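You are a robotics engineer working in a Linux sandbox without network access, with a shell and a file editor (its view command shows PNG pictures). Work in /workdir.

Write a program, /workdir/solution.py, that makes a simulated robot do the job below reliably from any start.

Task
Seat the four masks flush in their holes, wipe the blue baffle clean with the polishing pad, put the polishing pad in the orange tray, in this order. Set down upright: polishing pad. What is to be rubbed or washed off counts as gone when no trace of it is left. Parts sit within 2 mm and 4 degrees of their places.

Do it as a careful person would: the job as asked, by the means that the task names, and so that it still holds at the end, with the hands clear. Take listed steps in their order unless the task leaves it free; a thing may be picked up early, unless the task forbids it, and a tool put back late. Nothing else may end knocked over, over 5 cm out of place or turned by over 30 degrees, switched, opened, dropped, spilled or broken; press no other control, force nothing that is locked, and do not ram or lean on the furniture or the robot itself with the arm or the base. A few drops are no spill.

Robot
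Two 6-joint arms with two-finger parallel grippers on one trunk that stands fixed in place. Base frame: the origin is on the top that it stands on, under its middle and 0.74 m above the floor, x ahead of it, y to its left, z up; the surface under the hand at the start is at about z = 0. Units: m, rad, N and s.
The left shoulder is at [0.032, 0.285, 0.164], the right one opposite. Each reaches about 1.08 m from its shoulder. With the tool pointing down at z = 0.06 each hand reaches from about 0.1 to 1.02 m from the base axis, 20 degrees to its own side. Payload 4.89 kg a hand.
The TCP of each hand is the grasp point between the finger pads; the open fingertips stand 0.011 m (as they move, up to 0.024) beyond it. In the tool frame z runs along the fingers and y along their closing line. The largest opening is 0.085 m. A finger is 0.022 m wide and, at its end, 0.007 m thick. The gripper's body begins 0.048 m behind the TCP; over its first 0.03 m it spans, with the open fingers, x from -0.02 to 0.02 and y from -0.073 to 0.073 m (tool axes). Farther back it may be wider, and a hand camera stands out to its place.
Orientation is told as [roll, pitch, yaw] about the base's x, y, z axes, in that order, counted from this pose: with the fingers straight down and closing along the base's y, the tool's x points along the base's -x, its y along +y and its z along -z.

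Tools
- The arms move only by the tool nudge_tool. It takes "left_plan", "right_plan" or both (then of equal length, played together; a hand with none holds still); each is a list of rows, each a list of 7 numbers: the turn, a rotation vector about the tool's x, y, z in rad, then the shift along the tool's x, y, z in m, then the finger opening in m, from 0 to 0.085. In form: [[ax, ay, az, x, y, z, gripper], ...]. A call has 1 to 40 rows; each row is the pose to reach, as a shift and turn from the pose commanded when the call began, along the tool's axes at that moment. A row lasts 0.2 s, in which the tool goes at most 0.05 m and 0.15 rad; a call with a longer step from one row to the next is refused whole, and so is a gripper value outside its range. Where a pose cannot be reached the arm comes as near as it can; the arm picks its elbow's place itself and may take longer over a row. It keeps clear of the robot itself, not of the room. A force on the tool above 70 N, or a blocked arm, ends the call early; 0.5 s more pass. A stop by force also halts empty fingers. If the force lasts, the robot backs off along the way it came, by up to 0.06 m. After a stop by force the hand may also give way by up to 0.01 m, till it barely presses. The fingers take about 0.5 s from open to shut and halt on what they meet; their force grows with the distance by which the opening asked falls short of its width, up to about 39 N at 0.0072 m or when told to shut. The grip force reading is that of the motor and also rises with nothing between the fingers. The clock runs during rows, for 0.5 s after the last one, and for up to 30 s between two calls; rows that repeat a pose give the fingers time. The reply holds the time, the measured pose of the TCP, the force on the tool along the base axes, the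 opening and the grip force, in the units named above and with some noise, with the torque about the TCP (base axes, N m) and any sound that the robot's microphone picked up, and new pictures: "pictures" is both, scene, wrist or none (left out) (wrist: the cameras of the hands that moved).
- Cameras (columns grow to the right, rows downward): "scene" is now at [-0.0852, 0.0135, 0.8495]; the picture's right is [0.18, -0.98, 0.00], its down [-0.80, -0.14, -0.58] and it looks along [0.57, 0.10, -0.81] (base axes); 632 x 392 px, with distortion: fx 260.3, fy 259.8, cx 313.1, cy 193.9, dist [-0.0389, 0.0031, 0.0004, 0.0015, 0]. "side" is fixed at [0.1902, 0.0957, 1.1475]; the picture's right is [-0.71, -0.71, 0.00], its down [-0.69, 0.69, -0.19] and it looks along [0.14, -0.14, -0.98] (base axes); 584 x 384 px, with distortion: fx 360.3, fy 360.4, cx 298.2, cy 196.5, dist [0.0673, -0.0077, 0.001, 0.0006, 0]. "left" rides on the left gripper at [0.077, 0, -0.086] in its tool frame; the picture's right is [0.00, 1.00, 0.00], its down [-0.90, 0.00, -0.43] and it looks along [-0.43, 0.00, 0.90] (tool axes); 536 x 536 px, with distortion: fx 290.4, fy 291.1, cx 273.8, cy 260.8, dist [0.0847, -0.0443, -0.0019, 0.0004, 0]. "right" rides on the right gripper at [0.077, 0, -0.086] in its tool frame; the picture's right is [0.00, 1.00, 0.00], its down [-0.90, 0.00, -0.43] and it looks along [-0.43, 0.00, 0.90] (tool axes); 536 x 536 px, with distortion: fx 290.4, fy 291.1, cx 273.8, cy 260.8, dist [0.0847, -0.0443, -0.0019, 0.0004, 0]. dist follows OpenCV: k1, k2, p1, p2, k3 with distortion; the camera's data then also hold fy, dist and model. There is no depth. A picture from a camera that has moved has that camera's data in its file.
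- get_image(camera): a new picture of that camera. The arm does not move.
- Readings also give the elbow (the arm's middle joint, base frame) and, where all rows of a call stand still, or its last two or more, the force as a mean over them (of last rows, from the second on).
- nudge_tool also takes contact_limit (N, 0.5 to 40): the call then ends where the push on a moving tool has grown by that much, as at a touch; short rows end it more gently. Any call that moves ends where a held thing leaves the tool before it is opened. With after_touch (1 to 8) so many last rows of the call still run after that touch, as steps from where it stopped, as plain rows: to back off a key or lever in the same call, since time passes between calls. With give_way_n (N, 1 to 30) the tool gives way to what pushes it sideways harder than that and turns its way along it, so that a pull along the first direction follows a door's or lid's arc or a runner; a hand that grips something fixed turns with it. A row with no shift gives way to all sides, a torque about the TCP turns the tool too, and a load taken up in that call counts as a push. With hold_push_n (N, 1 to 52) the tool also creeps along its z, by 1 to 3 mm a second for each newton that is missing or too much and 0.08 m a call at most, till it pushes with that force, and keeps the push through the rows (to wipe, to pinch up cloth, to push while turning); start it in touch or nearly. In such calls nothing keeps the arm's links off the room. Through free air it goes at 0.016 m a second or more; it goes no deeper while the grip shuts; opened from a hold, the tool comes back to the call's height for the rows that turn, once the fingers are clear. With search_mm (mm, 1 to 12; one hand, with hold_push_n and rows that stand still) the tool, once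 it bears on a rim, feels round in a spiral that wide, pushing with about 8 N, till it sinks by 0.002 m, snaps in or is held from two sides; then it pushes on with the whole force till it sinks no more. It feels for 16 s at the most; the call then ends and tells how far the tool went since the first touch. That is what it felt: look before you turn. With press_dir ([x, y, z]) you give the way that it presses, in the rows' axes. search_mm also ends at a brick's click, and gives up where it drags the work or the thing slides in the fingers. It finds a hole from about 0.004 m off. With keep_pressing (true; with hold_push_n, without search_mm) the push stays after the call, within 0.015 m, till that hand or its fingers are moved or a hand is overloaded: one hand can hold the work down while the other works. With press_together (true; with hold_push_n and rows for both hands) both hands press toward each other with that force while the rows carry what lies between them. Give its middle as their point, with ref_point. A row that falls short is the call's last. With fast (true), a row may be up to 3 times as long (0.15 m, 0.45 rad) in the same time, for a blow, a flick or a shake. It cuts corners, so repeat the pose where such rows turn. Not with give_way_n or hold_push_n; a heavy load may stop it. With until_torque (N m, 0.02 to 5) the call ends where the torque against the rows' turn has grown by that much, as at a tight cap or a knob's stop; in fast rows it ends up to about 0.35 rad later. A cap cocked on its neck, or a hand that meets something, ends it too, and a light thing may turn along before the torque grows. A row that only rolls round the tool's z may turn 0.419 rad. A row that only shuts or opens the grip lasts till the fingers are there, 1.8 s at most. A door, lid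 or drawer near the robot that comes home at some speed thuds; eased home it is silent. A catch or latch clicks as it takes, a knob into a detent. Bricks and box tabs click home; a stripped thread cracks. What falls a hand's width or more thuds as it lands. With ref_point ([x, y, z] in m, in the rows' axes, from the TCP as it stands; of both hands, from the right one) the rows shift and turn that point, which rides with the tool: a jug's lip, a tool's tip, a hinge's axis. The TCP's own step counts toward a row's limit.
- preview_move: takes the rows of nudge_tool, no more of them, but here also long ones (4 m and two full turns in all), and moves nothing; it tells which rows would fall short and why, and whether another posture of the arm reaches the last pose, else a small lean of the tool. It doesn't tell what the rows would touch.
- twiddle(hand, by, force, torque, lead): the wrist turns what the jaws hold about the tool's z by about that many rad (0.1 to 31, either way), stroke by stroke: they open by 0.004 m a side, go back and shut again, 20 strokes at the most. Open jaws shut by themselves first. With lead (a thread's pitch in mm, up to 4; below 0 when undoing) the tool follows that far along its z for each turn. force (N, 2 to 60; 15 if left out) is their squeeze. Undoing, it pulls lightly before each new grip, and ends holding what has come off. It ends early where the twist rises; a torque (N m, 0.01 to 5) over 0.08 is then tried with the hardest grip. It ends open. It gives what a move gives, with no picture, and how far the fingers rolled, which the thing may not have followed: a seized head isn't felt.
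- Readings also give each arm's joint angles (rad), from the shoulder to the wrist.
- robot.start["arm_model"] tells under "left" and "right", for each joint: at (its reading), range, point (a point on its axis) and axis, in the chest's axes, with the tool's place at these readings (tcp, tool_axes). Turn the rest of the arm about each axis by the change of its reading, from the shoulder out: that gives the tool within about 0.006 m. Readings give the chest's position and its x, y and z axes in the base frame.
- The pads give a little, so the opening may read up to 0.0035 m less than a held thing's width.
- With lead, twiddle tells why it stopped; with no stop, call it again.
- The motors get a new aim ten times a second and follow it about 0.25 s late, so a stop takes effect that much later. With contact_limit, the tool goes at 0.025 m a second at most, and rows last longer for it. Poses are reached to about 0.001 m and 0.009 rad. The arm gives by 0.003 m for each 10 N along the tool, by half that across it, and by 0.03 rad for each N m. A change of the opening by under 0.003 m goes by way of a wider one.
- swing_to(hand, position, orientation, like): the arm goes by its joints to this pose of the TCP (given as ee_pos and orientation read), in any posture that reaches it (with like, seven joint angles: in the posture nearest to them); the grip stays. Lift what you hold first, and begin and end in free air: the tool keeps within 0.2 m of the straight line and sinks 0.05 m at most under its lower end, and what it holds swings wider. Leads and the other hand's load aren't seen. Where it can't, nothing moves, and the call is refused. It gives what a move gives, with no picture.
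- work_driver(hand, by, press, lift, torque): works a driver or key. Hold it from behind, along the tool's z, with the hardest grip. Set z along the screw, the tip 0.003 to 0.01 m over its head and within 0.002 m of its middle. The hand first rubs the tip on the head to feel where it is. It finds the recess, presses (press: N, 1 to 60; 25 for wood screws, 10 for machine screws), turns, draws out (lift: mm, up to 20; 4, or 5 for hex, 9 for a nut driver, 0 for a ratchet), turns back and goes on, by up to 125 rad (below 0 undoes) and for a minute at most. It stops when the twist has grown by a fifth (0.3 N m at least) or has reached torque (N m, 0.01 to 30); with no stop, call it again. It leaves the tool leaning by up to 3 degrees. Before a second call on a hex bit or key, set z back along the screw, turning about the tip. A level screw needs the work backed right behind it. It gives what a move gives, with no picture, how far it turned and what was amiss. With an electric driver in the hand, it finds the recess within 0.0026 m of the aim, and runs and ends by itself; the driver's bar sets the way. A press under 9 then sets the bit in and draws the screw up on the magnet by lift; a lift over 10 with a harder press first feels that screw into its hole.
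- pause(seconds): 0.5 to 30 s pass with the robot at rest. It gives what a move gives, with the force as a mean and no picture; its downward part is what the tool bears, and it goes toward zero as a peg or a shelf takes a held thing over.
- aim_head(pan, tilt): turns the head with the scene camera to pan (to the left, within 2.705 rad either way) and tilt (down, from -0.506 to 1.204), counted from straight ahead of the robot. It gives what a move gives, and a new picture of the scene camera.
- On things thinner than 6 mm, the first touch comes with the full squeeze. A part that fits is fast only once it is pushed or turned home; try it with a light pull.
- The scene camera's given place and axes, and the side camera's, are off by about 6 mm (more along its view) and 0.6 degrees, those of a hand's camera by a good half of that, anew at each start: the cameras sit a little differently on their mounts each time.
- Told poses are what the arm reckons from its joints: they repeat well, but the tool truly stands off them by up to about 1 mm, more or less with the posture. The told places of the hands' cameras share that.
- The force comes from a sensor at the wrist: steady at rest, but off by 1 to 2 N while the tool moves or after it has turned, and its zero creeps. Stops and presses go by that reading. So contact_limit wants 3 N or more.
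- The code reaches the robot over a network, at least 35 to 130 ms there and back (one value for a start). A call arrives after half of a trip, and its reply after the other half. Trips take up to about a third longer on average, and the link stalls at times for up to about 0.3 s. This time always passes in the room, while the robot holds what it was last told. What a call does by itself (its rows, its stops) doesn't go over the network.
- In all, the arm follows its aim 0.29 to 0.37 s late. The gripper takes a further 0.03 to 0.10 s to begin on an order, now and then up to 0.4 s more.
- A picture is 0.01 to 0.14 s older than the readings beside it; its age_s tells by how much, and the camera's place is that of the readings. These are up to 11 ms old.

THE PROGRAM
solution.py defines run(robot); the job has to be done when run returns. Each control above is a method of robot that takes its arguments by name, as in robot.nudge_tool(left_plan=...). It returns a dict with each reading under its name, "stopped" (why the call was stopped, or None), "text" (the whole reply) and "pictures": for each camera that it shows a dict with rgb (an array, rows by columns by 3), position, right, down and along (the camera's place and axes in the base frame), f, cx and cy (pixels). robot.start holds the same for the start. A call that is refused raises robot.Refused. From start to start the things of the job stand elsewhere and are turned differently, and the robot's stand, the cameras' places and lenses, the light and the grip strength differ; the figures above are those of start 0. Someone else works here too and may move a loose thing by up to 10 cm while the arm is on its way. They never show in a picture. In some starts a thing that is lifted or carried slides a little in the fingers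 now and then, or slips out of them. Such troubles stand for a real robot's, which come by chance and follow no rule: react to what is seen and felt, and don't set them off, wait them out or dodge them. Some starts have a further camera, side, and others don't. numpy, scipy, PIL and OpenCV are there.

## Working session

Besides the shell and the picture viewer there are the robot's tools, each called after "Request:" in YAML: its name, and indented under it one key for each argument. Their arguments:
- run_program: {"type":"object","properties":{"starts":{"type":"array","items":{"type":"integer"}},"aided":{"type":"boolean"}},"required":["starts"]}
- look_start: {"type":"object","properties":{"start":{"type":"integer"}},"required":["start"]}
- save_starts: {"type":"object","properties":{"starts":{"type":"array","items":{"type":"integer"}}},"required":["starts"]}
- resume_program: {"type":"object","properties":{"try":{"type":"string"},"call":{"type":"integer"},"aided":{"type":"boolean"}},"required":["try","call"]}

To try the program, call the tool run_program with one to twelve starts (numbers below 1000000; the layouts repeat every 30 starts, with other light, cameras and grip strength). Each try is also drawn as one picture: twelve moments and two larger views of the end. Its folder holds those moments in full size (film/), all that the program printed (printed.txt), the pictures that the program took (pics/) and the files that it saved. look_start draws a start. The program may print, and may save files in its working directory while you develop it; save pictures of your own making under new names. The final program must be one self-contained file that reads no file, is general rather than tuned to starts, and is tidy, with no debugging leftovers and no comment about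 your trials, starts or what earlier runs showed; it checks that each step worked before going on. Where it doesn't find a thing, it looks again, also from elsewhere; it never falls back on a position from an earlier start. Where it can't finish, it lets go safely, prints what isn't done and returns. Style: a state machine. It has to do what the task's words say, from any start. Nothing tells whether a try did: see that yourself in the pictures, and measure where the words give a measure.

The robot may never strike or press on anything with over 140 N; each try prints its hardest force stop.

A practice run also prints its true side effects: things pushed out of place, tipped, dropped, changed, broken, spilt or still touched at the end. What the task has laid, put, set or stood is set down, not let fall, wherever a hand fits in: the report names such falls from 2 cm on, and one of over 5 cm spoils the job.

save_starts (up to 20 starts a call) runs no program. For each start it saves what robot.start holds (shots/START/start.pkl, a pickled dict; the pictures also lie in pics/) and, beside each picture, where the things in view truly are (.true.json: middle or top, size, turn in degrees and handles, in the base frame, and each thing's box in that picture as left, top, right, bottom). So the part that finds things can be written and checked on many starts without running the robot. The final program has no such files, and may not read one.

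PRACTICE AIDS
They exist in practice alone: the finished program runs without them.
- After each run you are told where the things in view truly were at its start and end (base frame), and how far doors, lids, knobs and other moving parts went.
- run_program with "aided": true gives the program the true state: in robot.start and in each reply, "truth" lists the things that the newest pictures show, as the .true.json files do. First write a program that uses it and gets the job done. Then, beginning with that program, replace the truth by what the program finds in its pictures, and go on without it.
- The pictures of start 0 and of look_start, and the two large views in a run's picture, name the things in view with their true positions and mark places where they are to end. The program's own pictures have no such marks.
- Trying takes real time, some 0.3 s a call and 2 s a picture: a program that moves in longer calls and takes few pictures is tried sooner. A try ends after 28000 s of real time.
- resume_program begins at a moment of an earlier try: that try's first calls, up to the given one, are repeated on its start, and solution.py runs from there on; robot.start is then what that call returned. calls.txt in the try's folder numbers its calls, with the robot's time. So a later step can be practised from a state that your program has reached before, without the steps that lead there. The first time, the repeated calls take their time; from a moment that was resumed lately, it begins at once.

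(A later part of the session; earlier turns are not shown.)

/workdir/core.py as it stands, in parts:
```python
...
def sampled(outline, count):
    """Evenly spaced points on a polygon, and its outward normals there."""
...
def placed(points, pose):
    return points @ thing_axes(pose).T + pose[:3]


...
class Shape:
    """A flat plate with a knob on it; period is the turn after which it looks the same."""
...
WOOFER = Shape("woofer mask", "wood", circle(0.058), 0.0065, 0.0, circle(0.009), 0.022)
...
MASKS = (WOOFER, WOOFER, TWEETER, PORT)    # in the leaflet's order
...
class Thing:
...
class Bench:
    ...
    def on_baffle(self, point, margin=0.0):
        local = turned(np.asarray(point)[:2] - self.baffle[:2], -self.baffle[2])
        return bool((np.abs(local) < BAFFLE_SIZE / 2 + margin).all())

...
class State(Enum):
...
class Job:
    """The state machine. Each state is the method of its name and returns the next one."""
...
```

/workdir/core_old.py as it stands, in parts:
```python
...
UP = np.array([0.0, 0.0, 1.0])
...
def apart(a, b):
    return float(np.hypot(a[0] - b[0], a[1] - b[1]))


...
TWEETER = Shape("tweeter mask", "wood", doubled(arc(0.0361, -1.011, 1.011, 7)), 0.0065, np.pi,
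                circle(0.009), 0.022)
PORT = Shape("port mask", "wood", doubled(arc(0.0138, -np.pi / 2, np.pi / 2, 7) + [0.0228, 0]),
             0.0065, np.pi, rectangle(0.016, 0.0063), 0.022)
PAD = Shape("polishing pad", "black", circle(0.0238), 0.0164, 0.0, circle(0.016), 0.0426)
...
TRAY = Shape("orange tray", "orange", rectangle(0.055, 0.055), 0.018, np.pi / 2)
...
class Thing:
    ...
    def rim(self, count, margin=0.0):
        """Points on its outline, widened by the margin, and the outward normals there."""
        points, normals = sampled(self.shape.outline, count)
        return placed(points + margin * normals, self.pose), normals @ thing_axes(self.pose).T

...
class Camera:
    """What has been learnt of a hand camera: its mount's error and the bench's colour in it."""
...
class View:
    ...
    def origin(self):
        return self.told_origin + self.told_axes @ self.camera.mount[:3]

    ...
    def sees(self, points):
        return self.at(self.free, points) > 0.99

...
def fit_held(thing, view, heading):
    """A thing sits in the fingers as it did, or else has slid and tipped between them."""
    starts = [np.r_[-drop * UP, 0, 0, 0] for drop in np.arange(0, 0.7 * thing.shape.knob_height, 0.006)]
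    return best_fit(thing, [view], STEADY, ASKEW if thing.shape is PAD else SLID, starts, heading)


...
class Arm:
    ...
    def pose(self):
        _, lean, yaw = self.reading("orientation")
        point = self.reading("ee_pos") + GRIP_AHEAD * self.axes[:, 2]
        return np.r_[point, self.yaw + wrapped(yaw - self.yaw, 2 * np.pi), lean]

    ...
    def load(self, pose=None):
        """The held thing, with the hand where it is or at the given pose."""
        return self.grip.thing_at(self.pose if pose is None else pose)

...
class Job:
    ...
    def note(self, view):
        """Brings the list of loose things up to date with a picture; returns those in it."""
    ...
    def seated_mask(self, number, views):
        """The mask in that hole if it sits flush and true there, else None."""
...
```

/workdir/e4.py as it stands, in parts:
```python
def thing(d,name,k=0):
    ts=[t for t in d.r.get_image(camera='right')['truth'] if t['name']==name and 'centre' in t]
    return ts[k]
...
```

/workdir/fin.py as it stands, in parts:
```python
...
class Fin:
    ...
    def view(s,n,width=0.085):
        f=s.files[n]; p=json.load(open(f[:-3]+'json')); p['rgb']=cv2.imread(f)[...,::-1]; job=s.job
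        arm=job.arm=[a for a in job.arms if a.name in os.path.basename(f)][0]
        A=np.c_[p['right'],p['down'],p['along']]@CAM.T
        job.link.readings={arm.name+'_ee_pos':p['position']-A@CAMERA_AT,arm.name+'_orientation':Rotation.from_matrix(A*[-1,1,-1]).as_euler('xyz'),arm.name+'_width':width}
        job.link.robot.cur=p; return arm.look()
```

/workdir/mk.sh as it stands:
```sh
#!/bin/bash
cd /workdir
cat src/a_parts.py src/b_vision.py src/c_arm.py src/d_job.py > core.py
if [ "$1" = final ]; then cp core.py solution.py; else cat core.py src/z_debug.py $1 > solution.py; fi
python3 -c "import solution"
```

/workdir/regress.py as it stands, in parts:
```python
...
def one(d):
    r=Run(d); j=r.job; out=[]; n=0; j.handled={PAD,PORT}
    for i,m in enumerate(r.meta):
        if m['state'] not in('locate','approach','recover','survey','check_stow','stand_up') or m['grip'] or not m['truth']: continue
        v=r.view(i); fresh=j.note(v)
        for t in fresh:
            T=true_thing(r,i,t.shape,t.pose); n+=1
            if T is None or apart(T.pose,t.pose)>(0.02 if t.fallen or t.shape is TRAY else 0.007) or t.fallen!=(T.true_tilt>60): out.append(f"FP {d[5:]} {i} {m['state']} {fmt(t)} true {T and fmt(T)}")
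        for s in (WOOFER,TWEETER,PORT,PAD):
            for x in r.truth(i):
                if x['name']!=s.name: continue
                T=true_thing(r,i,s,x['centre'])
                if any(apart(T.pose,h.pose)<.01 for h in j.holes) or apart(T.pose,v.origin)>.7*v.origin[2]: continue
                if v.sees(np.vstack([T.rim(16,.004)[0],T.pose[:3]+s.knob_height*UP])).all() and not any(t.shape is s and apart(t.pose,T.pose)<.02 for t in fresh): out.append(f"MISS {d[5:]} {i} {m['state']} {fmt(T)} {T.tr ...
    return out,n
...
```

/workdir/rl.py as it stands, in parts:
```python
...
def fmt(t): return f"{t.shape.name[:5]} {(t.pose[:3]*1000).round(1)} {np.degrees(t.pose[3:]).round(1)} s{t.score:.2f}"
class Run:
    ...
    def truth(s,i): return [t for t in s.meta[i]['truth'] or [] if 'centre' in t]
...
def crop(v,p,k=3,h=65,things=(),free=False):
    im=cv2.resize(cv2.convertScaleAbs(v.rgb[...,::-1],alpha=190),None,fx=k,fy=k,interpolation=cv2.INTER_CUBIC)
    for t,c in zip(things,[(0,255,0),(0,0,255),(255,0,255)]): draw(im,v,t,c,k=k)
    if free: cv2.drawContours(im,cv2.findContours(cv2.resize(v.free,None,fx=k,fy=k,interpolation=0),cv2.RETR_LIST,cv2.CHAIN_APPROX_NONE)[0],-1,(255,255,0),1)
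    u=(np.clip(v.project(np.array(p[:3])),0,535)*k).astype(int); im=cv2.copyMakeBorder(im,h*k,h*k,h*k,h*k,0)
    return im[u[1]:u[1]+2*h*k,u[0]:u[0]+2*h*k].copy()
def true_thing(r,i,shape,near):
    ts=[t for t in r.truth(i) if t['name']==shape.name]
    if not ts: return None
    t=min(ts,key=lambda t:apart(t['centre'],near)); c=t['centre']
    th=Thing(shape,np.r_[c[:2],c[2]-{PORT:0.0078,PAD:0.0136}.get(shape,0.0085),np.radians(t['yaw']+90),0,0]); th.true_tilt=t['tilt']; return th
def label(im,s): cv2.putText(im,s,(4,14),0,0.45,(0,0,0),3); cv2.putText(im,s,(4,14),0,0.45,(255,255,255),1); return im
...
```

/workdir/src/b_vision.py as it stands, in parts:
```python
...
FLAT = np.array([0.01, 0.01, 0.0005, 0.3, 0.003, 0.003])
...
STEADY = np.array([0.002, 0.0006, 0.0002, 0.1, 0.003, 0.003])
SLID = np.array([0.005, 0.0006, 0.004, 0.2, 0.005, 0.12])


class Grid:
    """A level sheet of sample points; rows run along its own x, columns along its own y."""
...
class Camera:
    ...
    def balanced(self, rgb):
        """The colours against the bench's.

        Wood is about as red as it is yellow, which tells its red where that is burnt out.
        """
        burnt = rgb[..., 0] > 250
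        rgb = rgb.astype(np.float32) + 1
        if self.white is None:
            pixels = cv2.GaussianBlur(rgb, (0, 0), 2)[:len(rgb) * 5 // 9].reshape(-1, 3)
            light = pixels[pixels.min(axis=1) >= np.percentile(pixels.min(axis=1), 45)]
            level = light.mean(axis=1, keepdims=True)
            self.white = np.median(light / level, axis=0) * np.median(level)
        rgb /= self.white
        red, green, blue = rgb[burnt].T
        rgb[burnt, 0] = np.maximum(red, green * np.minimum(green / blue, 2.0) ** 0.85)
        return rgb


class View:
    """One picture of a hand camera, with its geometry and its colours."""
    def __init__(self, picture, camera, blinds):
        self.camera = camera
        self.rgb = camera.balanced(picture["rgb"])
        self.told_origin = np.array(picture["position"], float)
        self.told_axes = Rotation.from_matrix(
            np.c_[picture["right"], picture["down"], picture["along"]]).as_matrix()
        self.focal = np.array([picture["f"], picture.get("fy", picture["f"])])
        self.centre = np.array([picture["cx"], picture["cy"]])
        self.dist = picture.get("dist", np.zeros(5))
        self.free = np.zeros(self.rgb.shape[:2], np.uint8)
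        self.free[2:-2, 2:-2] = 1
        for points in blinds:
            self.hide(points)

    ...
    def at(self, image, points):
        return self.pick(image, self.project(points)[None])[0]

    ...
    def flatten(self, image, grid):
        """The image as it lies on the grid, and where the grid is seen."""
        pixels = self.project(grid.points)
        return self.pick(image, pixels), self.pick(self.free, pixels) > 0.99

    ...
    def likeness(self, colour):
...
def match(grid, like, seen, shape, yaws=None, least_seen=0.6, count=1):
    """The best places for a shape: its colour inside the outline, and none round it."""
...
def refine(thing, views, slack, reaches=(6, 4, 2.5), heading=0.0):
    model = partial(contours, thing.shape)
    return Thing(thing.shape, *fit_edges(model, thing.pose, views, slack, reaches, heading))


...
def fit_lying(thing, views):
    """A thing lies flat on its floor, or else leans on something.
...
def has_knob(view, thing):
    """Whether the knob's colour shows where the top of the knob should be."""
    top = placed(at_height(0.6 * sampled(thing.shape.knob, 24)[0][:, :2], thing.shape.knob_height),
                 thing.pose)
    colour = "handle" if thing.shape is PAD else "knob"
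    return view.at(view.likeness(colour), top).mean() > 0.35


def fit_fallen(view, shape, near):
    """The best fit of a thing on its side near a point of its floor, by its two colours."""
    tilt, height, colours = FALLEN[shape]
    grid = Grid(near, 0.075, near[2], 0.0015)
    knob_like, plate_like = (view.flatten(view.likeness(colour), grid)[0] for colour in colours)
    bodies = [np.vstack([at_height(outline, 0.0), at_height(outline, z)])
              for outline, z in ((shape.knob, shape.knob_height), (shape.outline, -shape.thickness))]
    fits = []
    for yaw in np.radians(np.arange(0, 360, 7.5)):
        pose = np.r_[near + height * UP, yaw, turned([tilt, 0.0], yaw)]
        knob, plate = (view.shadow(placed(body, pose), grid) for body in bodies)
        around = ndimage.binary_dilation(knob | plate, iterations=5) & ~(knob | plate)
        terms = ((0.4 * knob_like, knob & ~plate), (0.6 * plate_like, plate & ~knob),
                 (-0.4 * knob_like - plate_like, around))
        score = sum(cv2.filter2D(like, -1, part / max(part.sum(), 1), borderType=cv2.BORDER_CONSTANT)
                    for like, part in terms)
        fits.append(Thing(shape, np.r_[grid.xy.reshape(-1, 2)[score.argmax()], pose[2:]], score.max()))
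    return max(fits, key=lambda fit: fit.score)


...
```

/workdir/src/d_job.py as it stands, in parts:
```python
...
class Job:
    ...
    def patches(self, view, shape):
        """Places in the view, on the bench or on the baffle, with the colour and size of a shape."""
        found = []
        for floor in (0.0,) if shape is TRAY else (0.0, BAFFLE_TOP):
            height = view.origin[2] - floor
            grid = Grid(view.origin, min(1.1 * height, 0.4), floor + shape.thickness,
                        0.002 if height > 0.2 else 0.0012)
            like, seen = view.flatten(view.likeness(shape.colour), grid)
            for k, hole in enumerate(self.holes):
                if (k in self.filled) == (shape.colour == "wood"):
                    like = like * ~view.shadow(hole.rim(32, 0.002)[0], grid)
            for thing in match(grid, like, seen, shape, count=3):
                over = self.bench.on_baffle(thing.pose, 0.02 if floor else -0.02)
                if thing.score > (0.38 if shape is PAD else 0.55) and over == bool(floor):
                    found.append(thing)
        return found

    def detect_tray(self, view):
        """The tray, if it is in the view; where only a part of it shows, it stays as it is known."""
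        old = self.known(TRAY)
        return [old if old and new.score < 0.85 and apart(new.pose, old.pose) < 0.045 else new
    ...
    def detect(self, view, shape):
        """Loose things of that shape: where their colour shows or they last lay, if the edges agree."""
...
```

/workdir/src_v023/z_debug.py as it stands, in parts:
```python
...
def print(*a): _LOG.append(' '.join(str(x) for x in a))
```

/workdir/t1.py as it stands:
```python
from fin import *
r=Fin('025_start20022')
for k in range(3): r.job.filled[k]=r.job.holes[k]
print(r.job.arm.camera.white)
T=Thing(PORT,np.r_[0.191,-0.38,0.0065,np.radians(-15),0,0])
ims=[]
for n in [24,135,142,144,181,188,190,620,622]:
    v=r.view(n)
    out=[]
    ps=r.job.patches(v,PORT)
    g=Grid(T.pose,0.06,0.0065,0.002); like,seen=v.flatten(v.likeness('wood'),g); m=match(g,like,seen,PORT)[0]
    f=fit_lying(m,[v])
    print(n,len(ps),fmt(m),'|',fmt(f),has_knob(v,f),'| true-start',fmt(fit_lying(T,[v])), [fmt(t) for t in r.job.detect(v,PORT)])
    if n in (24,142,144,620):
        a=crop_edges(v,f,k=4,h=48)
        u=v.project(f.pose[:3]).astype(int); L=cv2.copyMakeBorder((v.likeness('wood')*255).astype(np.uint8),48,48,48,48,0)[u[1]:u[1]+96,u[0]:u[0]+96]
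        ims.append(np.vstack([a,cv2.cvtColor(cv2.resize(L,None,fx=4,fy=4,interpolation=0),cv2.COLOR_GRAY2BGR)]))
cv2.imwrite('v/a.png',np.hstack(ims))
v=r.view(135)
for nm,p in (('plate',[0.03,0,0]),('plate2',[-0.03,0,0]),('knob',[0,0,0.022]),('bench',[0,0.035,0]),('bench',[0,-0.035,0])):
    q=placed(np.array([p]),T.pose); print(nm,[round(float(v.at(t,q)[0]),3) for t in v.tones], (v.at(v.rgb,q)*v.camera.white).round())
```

View /workdir/v/a.png

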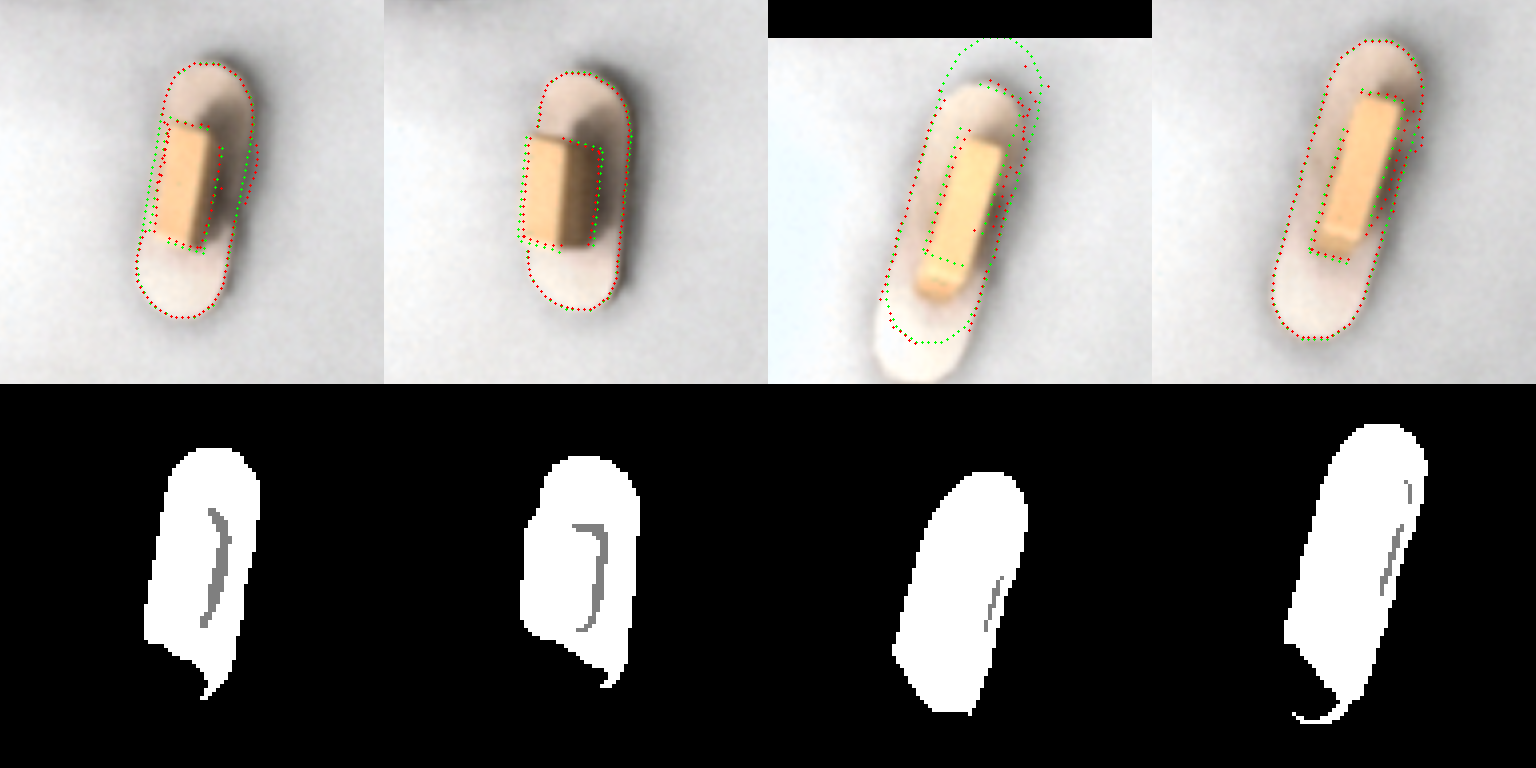

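```bash
cd /workdir && cat > expo.py <<'EOF'
from fin import *
import core_old
from multiprocessing import Pool
NEW=Camera.balanced; OLD=core_old.Camera.balanced
def one(a):
    d,target,which=a; base={'old':OLD,'new':NEW}[which]
    def bal(self,rgb):
        if target:
            g=target/self.white.max(); self.white=self.white*g; rgb=np.clip((rgb+1.0)*g-1,0,255).round().astype(np.uint8)
        return base(self,rgb)
    Camera.balanced=bal
    r=Run(d); j=r.job; c=Counter(); errs=[]
    for i,m in enumerate(r.meta):
        if m['arm']!='right' or not m['truth']: continue
        if m['state']=='check_seat' and r.meta[i-1]['state']=='check_seat':
            vs=[r.view(i-1),r.view(i)]; c['seat_n']+=1; c['seat_rej']+=j.seated_mask(m['hole'],vs) is None
        if m['state']=='align':
            v=r.view(i); f=fit_held(j.arm.load(),v,j.arm.pose[3]); c['align_n']+=1; c['align_low']+=f.score<0.55
        if m['state'] not in('locate','approach','check_stow') or m['grip']: continue
        v=r.view(i); fresh=j.note(v)
        for t in fresh:
            T=true_thing(r,i,t.shape,t.pose)
            if T is None or apart(T.pose,t.pose)>(0.02 if t.fallen or t.shape is TRAY else 0.007): c['FP '+t.shape.name[:4]]+=1
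        for s in (TWEETER,PORT,PAD):
            for x in r.truth(i):
                if x['name']!=s.name: continue
                T=true_thing(r,i,s,x['centre'])
                if any(apart(T.pose,h.pose)<.01 for h in j.holes) or apart(T.pose,v.origin)>.7*v.origin[2]: continue
                if v.sees(np.vstack([T.rim(16,.004)[0],T.pose[:3]+s.knob_height*UP])).all():
                    c['n '+s.name[:4]]+=1; c['miss '+s.name[:4]+m['state'][:3]]+=not any(t.shape is s and apart(t.pose,T.pose)<.02 for t in fresh)
    return c
ds=sorted(glob.glob('runs/023_start*'))
with Pool(2) as P:
    for target,which in eval(sys.argv[1]):
        c=sum(P.map(one,[(d,target,which) for d in ds]),Counter()); print(target,which,{k:int(v) for k,v in sorted(c.items())},flush=True)
EOF
time python expo.py "[(0,'old'),(0,'new'),(205,'old'),(205,'new'),(225,'old'),(225,'new')]"
```

```text
0 old {'align_n': 65, 'n poli': 61, 'n port': 46, 'n twee': 27, 'seat_n': 24}
0 new {'align_n': 65, 'n poli': 61, 'n port': 46, 'n twee': 27, 'seat_n': 24}
205 old {'align_n': 65, 'miss portapp': 15, 'miss portloc': 17, 'miss tweeapp': 8, 'miss tweeloc': 4, 'n poli': 61, 'n port': 46, 'n twee': 27, 'seat_n': 24}
205 new {'FP port': 1, 'align_n': 65, 'miss portapp': 1, 'miss portloc': 2, 'miss tweeapp': 3, 'miss tweeloc': 1, 'n poli': 61, 'n port': 46, 'n twee': 27, 'seat_n': 24}
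225 old {'align_n': 65, 'miss portapp': 21, 'miss portloc': 21, 'miss tweeapp': 13, 'miss tweeloc': 11, 'n poli': 61, 'n port': 46, 'n twee': 27, 'seat_n': 24}
225 new {'FP port': 2, 'align_n': 65, 'miss portapp': 8, 'miss portloc': 5, 'miss tweeapp': 8, 'miss tweeloc': 6, 'n poli': 61, 'n port': 46, 'n twee': 27, 'seat_n': 24}
real	5m46.350s
user	11m12.662s
sys	0m5.334s
```

```bash
cd /workdir && cat > expo2.py <<'EOF'
from fin import *
NEW=Camera.balanced; target=float(sys.argv[1])
def bal(self,rgb):
    g=target/self.white.max(); self.white=self.white*g; rgb=np.clip((rgb+1.0)*g-1,0,255).round().astype(np.uint8)
    return NEW(self,rgb)
Camera.balanced=bal
from multiprocessing import Pool
def one(d):
    r=Run(d); j=r.job; out=[]
    for i,m in enumerate(r.meta):
        if m['arm']!='right' or not m['truth'] or m['state'] not in('locate','approach') or m['grip'] or m['hole'] not in (2,3): continue
        s=MASKS[m['hole']]; v=r.view(i); T=true_thing(r,i,s,v.origin)
        if T is None or not v.sees(np.vstack([T.rim(16,.004)[0],T.pose[:3]+s.knob_height*UP])).all(): continue
        det=j.detect(v,s)
        if any(apart(t.pose,T.pose)<.004 for t in det): j.bench.loose=det; out.append(None); continue
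        ps=[p for p in j.patches(v,s) if apart(p.pose,T.pose)<.03]
        f=fit_lying(T,[v]); g=fit_lying(ps[0],[v]) if ps else None
        txt=f"{d[9:]} {i} {m['state'][:3]} p{ps[0].score if ps else 0:.2f} f{g.score if g else 0:.2f} t{f.score:.2f} k{int(has_knob(v,f))} {len(det)}"
        out.append((txt,label(cv2.resize(crop(v,T.pose,k=2,h=100 if m['state']=='approach' else 60,things=[f]),(260,260)),txt[5:])))
    return out
res=sum(Pool(2).map(one,sorted(glob.glob('runs/023_start*'))),[]); bad=[x for x in res if x]
print(len(bad),'of',len(res)); print('\n'.join(t for t,_ in bad))
ims=[i for _,i in bad][:18]; ims+=[np.zeros((260,260,3),np.uint8)]*(-len(ims)%6 if ims else 6)
cv2.imwrite('v/a.png',np.vstack([np.hstack(ims[k:k+6]) for k in range(0,len(ims),6)]))
EOF
time python expo2.py 220
```

```text
19 of 53
start77 39 loc p0.65 f0.66 t0.86 k1 0
start79 36 loc p0.69 f0.55 t0.91 k1 0
start80 30 app p0.56 f0.53 t0.88 k1 0
start82 27 loc p0.63 f0.55 t0.87 k1 0
start82 36 loc p0.65 f0.70 t0.85 k1 0
start82 39 loc p0.00 f0.00 t0.49 k0 0
start82 40 app p0.58 f0.45 t0.78 k1 0
start84 33 loc p0.73 f0.56 t0.93 k1 0
start84 34 app p0.00 f0.00 t0.77 k1 0
start84 37 app p0.00 f0.00 t0.90 k1 0
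start84 43 loc p0.00 f0.00 t0.71 k1 0
start84 44 app p0.58 f0.37 t0.84 k1 0
start85 29 loc p0.00 f0.00 t0.57 k0 0
start85 30 app p0.00 f0.00 t0.73 k1 0
start85 36 loc p0.00 f0.00 t0.48 k0 0
start85 37 app p0.66 f0.67 t0.87 k1 1
start86 31 loc p0.63 f0.55 t0.85 k1 0
start86 32 app p0.00 f0.00 t0.89 k1 0
start87 30 loc p0.00 f0.00 t0.87 k1 0
real	0m26.484s
user	0m50.550s
sys	0m0.299s
```

View /workdir/v/a.png

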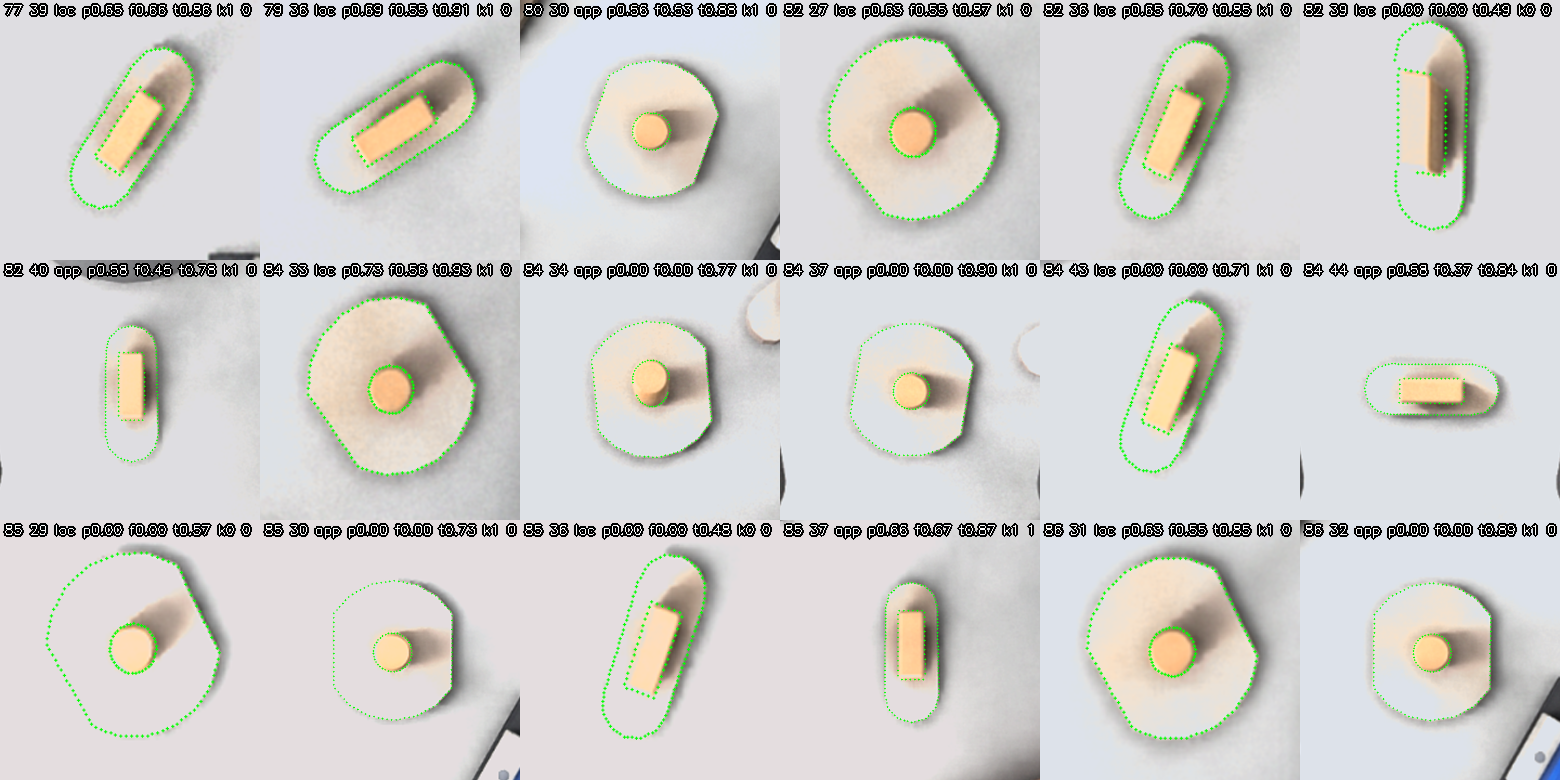

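```bash
cd /workdir && python - <<'EOF'
p='/workdir/src/b_vision.py'; s=open(p).read()
old='''        burnt = rgb[..., 0] > 250
'''
new='''        burnt = rgb[..., 0] > BURNT
'''
assert old in s; s=s.replace(old,new)
old='''SLID = np.array([0.005, 0.0006, 0.004, 0.2, 0.005, 0.12])
'''
new=old+'''
BURNT = 250                                # pixel value above which a colour is cut off
'''
assert old in s; s=s.replace(old,new)
old='''        self.rgb = camera.balanced(picture["rgb"])
'''
new=old+'''        self.burnt = picture["rgb"].max(axis=2) > BURNT
'''
assert old in s; s=s.replace(old,new)
old='''def fit_fallen(view, shape, near):
'''
new='''def find_by_knob(view, shape):
    """Likely places on the bench of masks whose plates are burnt out in the picture."""
    grid = Grid(view.origin, min(view.origin[2], 0.3), shape.thickness + shape.knob_height, 0.0015)
    like, seen = view.flatten(view.likeness("knob"), grid)
    top = Shape("knob", "knob", shape.knob, 0.0, np.pi * shape.has_bar)
    plate = 0.8 * sampled(shape.outline, 24)[0]
    found = []
    for knob in match(grid, like, seen, top, count=4):
        poses = [np.r_[knob.pose[:2], shape.thickness, knob.pose[3] + turn, 0, 0]
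                 for turn in np.arange(0, shape.period - top.period + 0.01, 0.3)]
        if knob.score > 0.45 and view.at(view.burnt, placed(plate, poses[0])).mean() > 0.15:
            fit = max((refine(Thing(shape, pose), [view], FLAT) for pose in poses), key=lambda fit: fit.score)
            found.append(Thing(shape, fit.pose, 0.5))
    return found


'''+old
assert old in s; s=s.replace(old,new); open(p,'w').write(s)
p='/workdir/src/d_job.py'; s=open(p).read()
old='''                    found.append(thing)
        return found

    def detect_tray'''
new='''                    found.append(thing)
        if shape.colour == "wood" and view.burnt.any():
            found += [thing for thing in find_by_knob(view, shape) if not self.bench.on_baffle(thing.pose)]
        return found

    def detect_tray'''
assert old in s; s=s.replace(old,new); open(p,'w').write(s)
EOF
cat src/a_parts.py src/b_vision.py src/c_arm.py src/d_job.py > core.py; grep -n "def on_baffle" -A4 core.py; time python expo2.py 220; python t1.py | cut -d'|' -f3 | cut -c55-
```

```text
876:    def on_baffle(self, point, margin=0.0):
877-        local = turned(np.asarray(point)[:2] - self.baffle[:2], -self.baffle[2])
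878-        return bool((np.abs(local) < BAFFLE_SIZE / 2 + margin).all())
879-
880-    def blocks(self, without=None):
19 of 53
start77 39 loc p0.65 f0.66 t0.86 k1 0
start79 36 loc p0.69 f0.55 t0.91 k1 0
start80 30 app p0.56 f0.53 t0.88 k1 0
start82 27 loc p0.63 f0.55 t0.87 k1 0
start82 36 loc p0.65 f0.70 t0.85 k1 0
start82 39 loc p0.00 f0.00 t0.49 k0 0
start82 40 app p0.58 f0.45 t0.78 k1 0
start84 33 loc p0.73 f0.56 t0.93 k1 0
start84 34 app p0.00 f0.00 t0.77 k1 0
start84 37 app p0.00 f0.00 t0.90 k1 0
start84 43 loc p0.00 f0.00 t0.71 k1 0
start84 44 app p0.58 f0.37 t0.84 k1 0
start85 29 loc p0.00 f0.00 t0.57 k0 0
start85 30 app p0.00 f0.00 t0.73 k1 0
start85 36 loc p0.00 f0.00 t0.48 k0 0
start85 37 app p0.66 f0.67 t0.87 k1 1
start86 31 loc p0.63 f0.55 t0.85 k1 0
start86 32 app p0.00 f0.00 t0.89 k1 0
start87 30 loc p0.00 f0.00 t0.87 k1 0

 -1.3] s0.85 ['port  [ 190.6 -381.1    4.6] [165.2   0.9  -1.2] s1.61']
0.] s0.70 ['port  [ 190.8 -380.5    6.4] [165.  -0.  -0.] s1.40']
 -0. ] s0.86 ['port  [ 191.2 -380.4    6.4] [164.7  -0.   -0. ] s1.58']
 -0. ] s0.82 ['port  [ 191.  -381.     6.4] [164.8  -0.   -0. ] s1.33']
 -0. ] s0.69 ['port  [ 191.  -380.3    6.4] [165.1  -0.   -0. ] s1.38']
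 -0. ] s0.82 ['port  [ 191.1 -380.2    6.4] [164.2  -0.   -0. ] s1.46']
 -0. ] s0.81 ['port  [ 191.1 -380.8    6.3] [164.7   0.   -0. ] s1.31']
 -0. ] s0.81 ['port  [ 190.9 -380.6    6.4] [164.9  -0.   -0. ] s1.58']
0.] s0.84 ['port  [ 190.9 -380.5    6.3] [165.  -0.  -0.] s1.63']





real	0m31.019s
user	0m57.192s
sys	0m0.280s
```

```bash
cd /workdir && python - <<'EOF'
s=open('expo2.py').read()
a=s.index('NEW=Camera'); b=s.index('from multiprocessing')
s=s[:a]+'''INIT=View.__init__; target=float(sys.argv[1])
def init(self,picture,camera,blinds):
    g=target/camera.white.max(); camera.white=camera.white*g
    INIT(self,{**picture,'rgb':np.clip((picture['rgb']+1.0)*g-1,0,255).round().astype(np.uint8)},camera,blinds)
View.__init__=init
'''+s[b:]
open('expo2.py','w').write(s)
s=open('expo.py').read()
a=s.index('    d,target,which=a'); b=s.index('    r=Run(d)')
s=s[:a]+'''    d,target,which=a
    def init(self,picture,camera,blinds):
        g=target/camera.white.max() if target else 1; camera.white=camera.white*g
        INIT(self,{**picture,'rgb':np.clip((picture['rgb']+1.0)*g-1,0,255).round().astype(np.uint8)},camera,blinds)
    View.__init__=init
'''+s[b:]
s=s.replace("NEW=Camera.balanced; OLD=core_old.Camera.balanced","INIT=View.__init__").replace("m['arm']!='right' or ","").replace("(TWEETER,PORT,PAD)","(WOOFER,TWEETER,PORT,PAD)").replace("'runs/023_start*'","f'runs/{sys.argv[2]}_start*'")
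s=s.replace("c['FP '+t.shape.name[:4]]+=1","c['FP '+t.shape.name[:4]]+=1; print('FP',d,i,m['state'],fmt(t),T and fmt(T))")
open('expo.py','w').write(s)
EOF
python expo2.py 220; time python expo.py "[(0,'new'),(205,'new'),(220,'new')]" 020
```

```text
3 of 53
start82 39 loc p0.00 f0.00 t0.49 k0 0
start85 29 loc p0.00 f0.00 t0.57 k0 0
start85 36 loc p0.00 f0.00 t0.48 k0 0
0 new {'align_n': 115, 'n poli': 61, 'n port': 46, 'n twee': 24, 'n woof': 62, 'seat_n': 48}
205 new {'FP port': 1, 'align_n': 115, 'n poli': 61, 'n port': 46, 'n twee': 24, 'n woof': 62, 'seat_n': 48}
220 new {'FP port': 2, 'align_n': 115, 'miss portapp': 2, 'miss portloc': 1, 'n poli': 61, 'n port': 46, 'n twee': 24, 'n woof': 62, 'seat_n': 48}
FP runs/020_start58 16 locate port  [459.1 381.7   2. ] [ 5.8  9.5 36.6] s1.16 port  [ 206.  -380.     5.2] [-23.   0.   0.] s1.00
FP runs/020_start58 16 locate port  [462.1 380.1  -1.9] [ 5.1 -9.5 35.4] s1.13 port  [ 206.  -380.     5.2] [-23.   0.   0.] s1.00
FP runs/020_start61 13 locate port  [452.4 365.1   9.9] [171.4   8.5  47.8] s1.19 port  [ 237.  -369.     5.2] [-8.  0.  0.] s1.00
real	7m18.814s
user	14m9.523s
sys	0m4.111s
```

```bash
cd /workdir && python - <<'EOF'
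p='/workdir/src/b_vision.py'; s=open(p).read()
old='''    found = []
    for knob in match(grid, like, seen, top, count=4):'''
new='''    fits = []
    for knob in match(grid, like, seen, top, count=4):'''
assert old in s; s=s.replace(old,new)
old='''            fit = max((refine(Thing(shape, pose), [view], FLAT) for pose in poses), key=lambda fit: fit.score)
            found.append(Thing(shape, fit.pose, 0.5))
    return found
'''
new='''            fits.append(max((refine(Thing(shape, pose), [view], FLAT) for pose in poses),
                            key=lambda fit: fit.score))
    return [Thing(shape, fit.pose, 0.5) for fit in fits if fit.score > 0.6]
'''
assert old in s; s=s.replace(old,new); open(p,'w').write(s)
EOF
./mk.sh final; python expo2.py 220; cat > t3.py <<'EOF'
from fin import *
INIT=View.__init__
for d,i,target in (('020_start58',16,205),('020_start58',16,220),('020_start61',13,220)):
    def init(self,picture,camera,blinds):
        g=target/camera.white.max(); camera.white=camera.white*g
        INIT(self,{**picture,'rgb':np.clip((picture['rgb']+1.0)*g-1,0,255).round().astype(np.uint8)},camera,blinds)
    View.__init__=init
    r=Run(d); v=r.view(i); print([fmt(t) for t in r.job.note(v)],[fmt(t) for t in find_by_knob(v,PORT)])
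EOF
python t3.py; diff core_old.py solution.py
```

```text
3 of 53
start82 39 loc p0.00 f0.00 t0.49 k0 0
start85 29 loc p0.00 f0.00 t0.57 k0 0
start85 36 loc p0.00 f0.00 t0.48 k0 0
['woofe [458.5 380.1   6.3] [-0.2  0.   0. ] s1.91', 'woofe [159.2 365.7   6.1] [0.5 0.  0. ] s1.90'] []
['woofe [159.2 365.7   6.2] [0.5 0.  0. ] s1.89', 'woofe [458.5 380.    6.3] [-0.3 -0.   0. ] s1.85'] []
['woofe [211.6 388.5   6.7] [0. 0. 0.] s1.93', 'woofe [462.6 365.2   6.6] [ 1.3 -0.   0. ] s1.82'] []
192a193,194
> BURNT = 250                                # pixel value above which a colour is cut off
> 
217a220,224
>         """The colours against the bench's.
> 
>         Wood is about as red as it is yellow, which tells its red where that is burnt out.
>         """
>         burnt = rgb[..., 0] > BURNT
224c231,234
<         return rgb / self.white
---
>         rgb /= self.white
>         red, green, blue = rgb[burnt].T
>         rgb[burnt, 0] = np.maximum(red, green * np.minimum(green / blue, 2.0) ** 0.85)
>         return rgb
232a243
>         self.burnt = picture["rgb"].max(axis=2) > BURNT
498a510,525
> def find_by_knob(view, shape):
>     """Likely places on the bench of masks whose plates are burnt out in the picture."""
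>     grid = Grid(view.origin, min(view.origin[2], 0.3), shape.thickness + shape.knob_height, 0.0015)
>     like, seen = view.flatten(view.likeness("knob"), grid)
>     top = Shape("knob", "knob", shape.knob, 0.0, np.pi * shape.has_bar)
>     plate = 0.8 * sampled(shape.outline, 24)[0]
>     fits = []
>     for knob in match(grid, like, seen, top, count=4):
>         poses = [np.r_[knob.pose[:2], shape.thickness, knob.pose[3] + turn, 0, 0]
>                  for turn in np.arange(0, shape.period - top.period + 0.01, 0.3)]
>         if knob.score > 0.45 and view.at(view.burnt, placed(plate, poses[0])).mean() > 0.15:
>             fits.append(max((refine(Thing(shape, pose), [view], FLAT) for pose in poses),
>                             key=lambda fit: fit.score))
>     return [Thing(shape, fit.pose, 0.5) for fit in fits if fit.score > 0.6]
> 
> 
1121a1149,1150
>         if shape.colour == "wood" and view.burnt.any():
>             found += [thing for thing in find_by_knob(view, shape) if not self.bench.on_baffle(thing.pose)]
1175c1204,1206
<         """Looks the bench over, with either hand, until a thing of that shape shows."""
---
>         """Looks the bench over with either hand, each time from other places, until the shape shows."""
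>         again = self.visits[State.LOCATE, self.hole] - 1
>         distance, lean = 0.4 - 0.09 * (again % 2), GAZE + 0.15 * (again % 3)
1179c1210
<                 self.note(self.look_at([x, arm.side * y, 0.0], 0.4))
---
>                 self.note(self.look_at([x, arm.side * y, 0.0], distance, 0.0, lean))
```

```bash
cd /workdir && cat > src/x_search.py <<'EOF'

_detect0 = Job.detect
def _detect(self, view, shape):
    if shape is PORT and self.visits[State.LOCATE, 3] < 7:
        return []
    return _detect0(self, view, shape)
Job.detect = _detect
EOF
cat core.py src/x_search.py > solution.py; python -c "import solution"; grep -n "" runs/025_start27799/calls.txt | cut -c1-150 | sed -n 168,196p; ls runs/025_start27799/pics/*.png | xargs -n1 basename | tail -30 | tr '\n' ' '
```

```text
168:168 385.3 s get_image
169:169 388.6 s nudge_tool
170:170 388.7 s get_image
171:171 392.0 s nudge_tool
172:172 392.0 s get_image
173:173 395.3 s nudge_tool
174:174 395.4 s get_image
175:175 398.7 s nudge_tool
176:176 398.7 s get_image
177:177 402.0 s nudge_tool
178:178 402.1 s get_image
179:179 412.9 s nudge_tool
180:180 413.0 s get_image
181:181 415.3 s nudge_tool
182:182 415.4 s get_image
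183:183 417.7 s nudge_tool
184:184 417.7 s get_image
185:185 420.6 s nudge_tool
186:186 420.7 s get_image
187:187 425.4 s nudge_tool
188:188 426.9 s nudge_tool
189:189 428.8 s nudge_tool
190:190 430.5 s nudge_tool
191:191 432.2 s nudge_tool
192:192 432.3 s get_image
193:193 434.0 s nudge_tool
194:194 434.1 s get_image
195:195 438.9 s nudge_tool
196:196 439.0 s get_image
130_right.png 135_right.png 138_right.png 140_right.png 148_right.png 150_right.png 152_right.png 155_right.png 161_right.png 163_right.png 172_right.png 174_right.png 177_right.png 180_right.png 185_right.png 200_right.png 202_right.png 204_right.png 206_right.png 208_right.png 210_right.png 213_right.png 215_right.png 217_right.png 219_right.png 225_right.png 227_right.png 230_right.png 232_right.png 234_right.png 
```

Request:
run_program:
  starts: [23355,21133]
  aided: true

```text
start 23355: the program ran to its end; ended at 729 s after 389 calls; force stops 0; side effects: none; picture: runs/026_start23355/film.png
truly, at the start (base frame, m): woofer mask middle [0.236, 0.38, 0.014], turned -89.0 degrees; woofer mask middle [0.419, 0.37, 0.014], turned -55.0 degrees; tweeter mask middle [0.23, -0.26, 0.014], turned -67.0 degrees; port mask middle [0.225, -0.347, 0.013], turned -90.0 degrees; polishing pad middle [0.411, -0.253, 0.03], turned -88.0 degrees; blue baffle middle [0.302, 0.035, 0.014], turned -90.0 degrees; orange tray top [0.365, -0.37, 0.004], turned -90.0 degrees; leaflet middle [0.534, 0.058, 0.133], turned -90.0 degrees; notebook middle [0.6, -0.435, 0.007], turned -6.0 degrees; orange tray middle [0.365, -0.37, 0.009], turned -90.0 degrees
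truly, at the end (base frame, m): woofer mask middle [0.33, 0.161, 0.031], turned -85.0 degrees; woofer mask middle [0.33, -0.049, 0.031], turned -55.0 degrees; tweeter mask middle [0.331, 0.057, 0.031], turned -90.0 degrees; port mask middle [0.33, -0.14, 0.03], turned -90.0 degrees; polishing pad middle [0.364, -0.367, 0.034], turned -84.0 degrees; blue baffle middle [0.302, 0.035, 0.014], turned -90.0 degrees; orange tray top [0.365, -0.37, 0.004], turned -90.0 degrees; orange tray middle [0.365, -0.37, 0.009], turned -90.0 degrees; pen pot middle [0.61, 0.535, 0.049], turned -90.0 degrees; notebook middle [0.6, -0.435, 0.007], turned -6.0 degrees
grip: the fingers did not shut on the woofer mask
carry: the woofer mask met something on its way
locate: the port mask is not to be seen
locate: the port mask is not to be seen
locate: the port mask is not to be seen
locate: the port mask is not to be seen
locate: the port mask is not to be seen
locate: the port mask is not to be seen
Done: masks seated, baffle clean, pad upright in the tray.

start 21133: the program ran to its end; ended at 704 s after 362 calls; force stops 0; side effects: none; picture: runs/026_start21133/film.png
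truly, at the start (base frame, m): woofer mask middle [0.243, 0.383, 0.014], turned -108.0 degrees; woofer mask middle [0.447, 0.374, 0.014], turned -128.0 degrees; tweeter mask middle [0.226, -0.256, 0.014], turned -53.0 degrees; port mask middle [0.253, -0.394, 0.013], turned -104.0 degrees; polishing pad middle [0.361, -0.27, 0.03], turned -94.0 degrees; blue baffle middle [0.302, 0.035, 0.014], turned -90.0 degrees; orange tray top [0.365, -0.37, 0.004], turned -90.0 degrees; notebook middle [0.6, -0.435, 0.007], turned -6.0 degrees; leaflet middle [0.554, -0.075, 0.133], turned -89.0 degrees; orange tray middle [0.365, -0.37, 0.009], turned -90.0 degrees
truly, at the end (base frame, m): woofer mask middle [0.33, -0.049, 0.031], turned -108.0 degrees; woofer mask middle [0.331, 0.162, 0.031], turned -128.0 degrees; tweeter mask middle [0.331, 0.057, 0.031], turned -90.0 degrees; port mask middle [0.331, -0.14, 0.03], turned -90.0 degrees; polishing pad middle [0.365, -0.37, 0.034], turned -124.0 degrees; blue baffle middle [0.302, 0.035, 0.014], turned -90.0 degrees; orange tray top [0.365, -0.37, 0.004], turned -90.0 degrees; orange tray middle [0.365, -0.37, 0.009], turned -90.0 degrees; pen pot middle [0.61, 0.535, 0.049], turned -90.0 degrees; notebook middle [0.6, -0.435, 0.007], turned -6.0 degrees; leaflet middle [0.554, -0.075, 0.133], turned -89.0 degrees
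grip: the fingers did not shut on the woofer mask
locate: the port mask is not to be seen
locate: the port mask is not to be seen
locate: the port mask is not to be seen
locate: the port mask is not to be seen
locate: the port mask is not to be seen
locate: the port mask is not to be seen
Done: masks seated, baffle clean, pad upright in the tray.
```

```bash
cd /workdir && ./mk.sh final && md5sum solution.py && cp -r src src_v027 && tail -5 solution.py && python - <<'EOF'
import cv2,numpy as np
ns=[152,155,161,163,172,174,177,180]
ims=[]
for n in ns:
    im=cv2.imread(f'runs/025_start27799/pics/{n:03d}_right.png'); im=cv2.resize(im,(360,360),interpolation=cv2.INTER_AREA); cv2.putText(im,str(n),(5,20),0,0.6,(0,255,0),2); ims.append(im)
cv2.imwrite('v/a.png',np.vstack([np.hstack(ims[:4]),np.hstack(ims[4:])]))
EOF
```

```text
648d5404e550113ca3020534b30111d8  solution.py
        return State.DONE


def run(robot):
    Job(robot).run()
```

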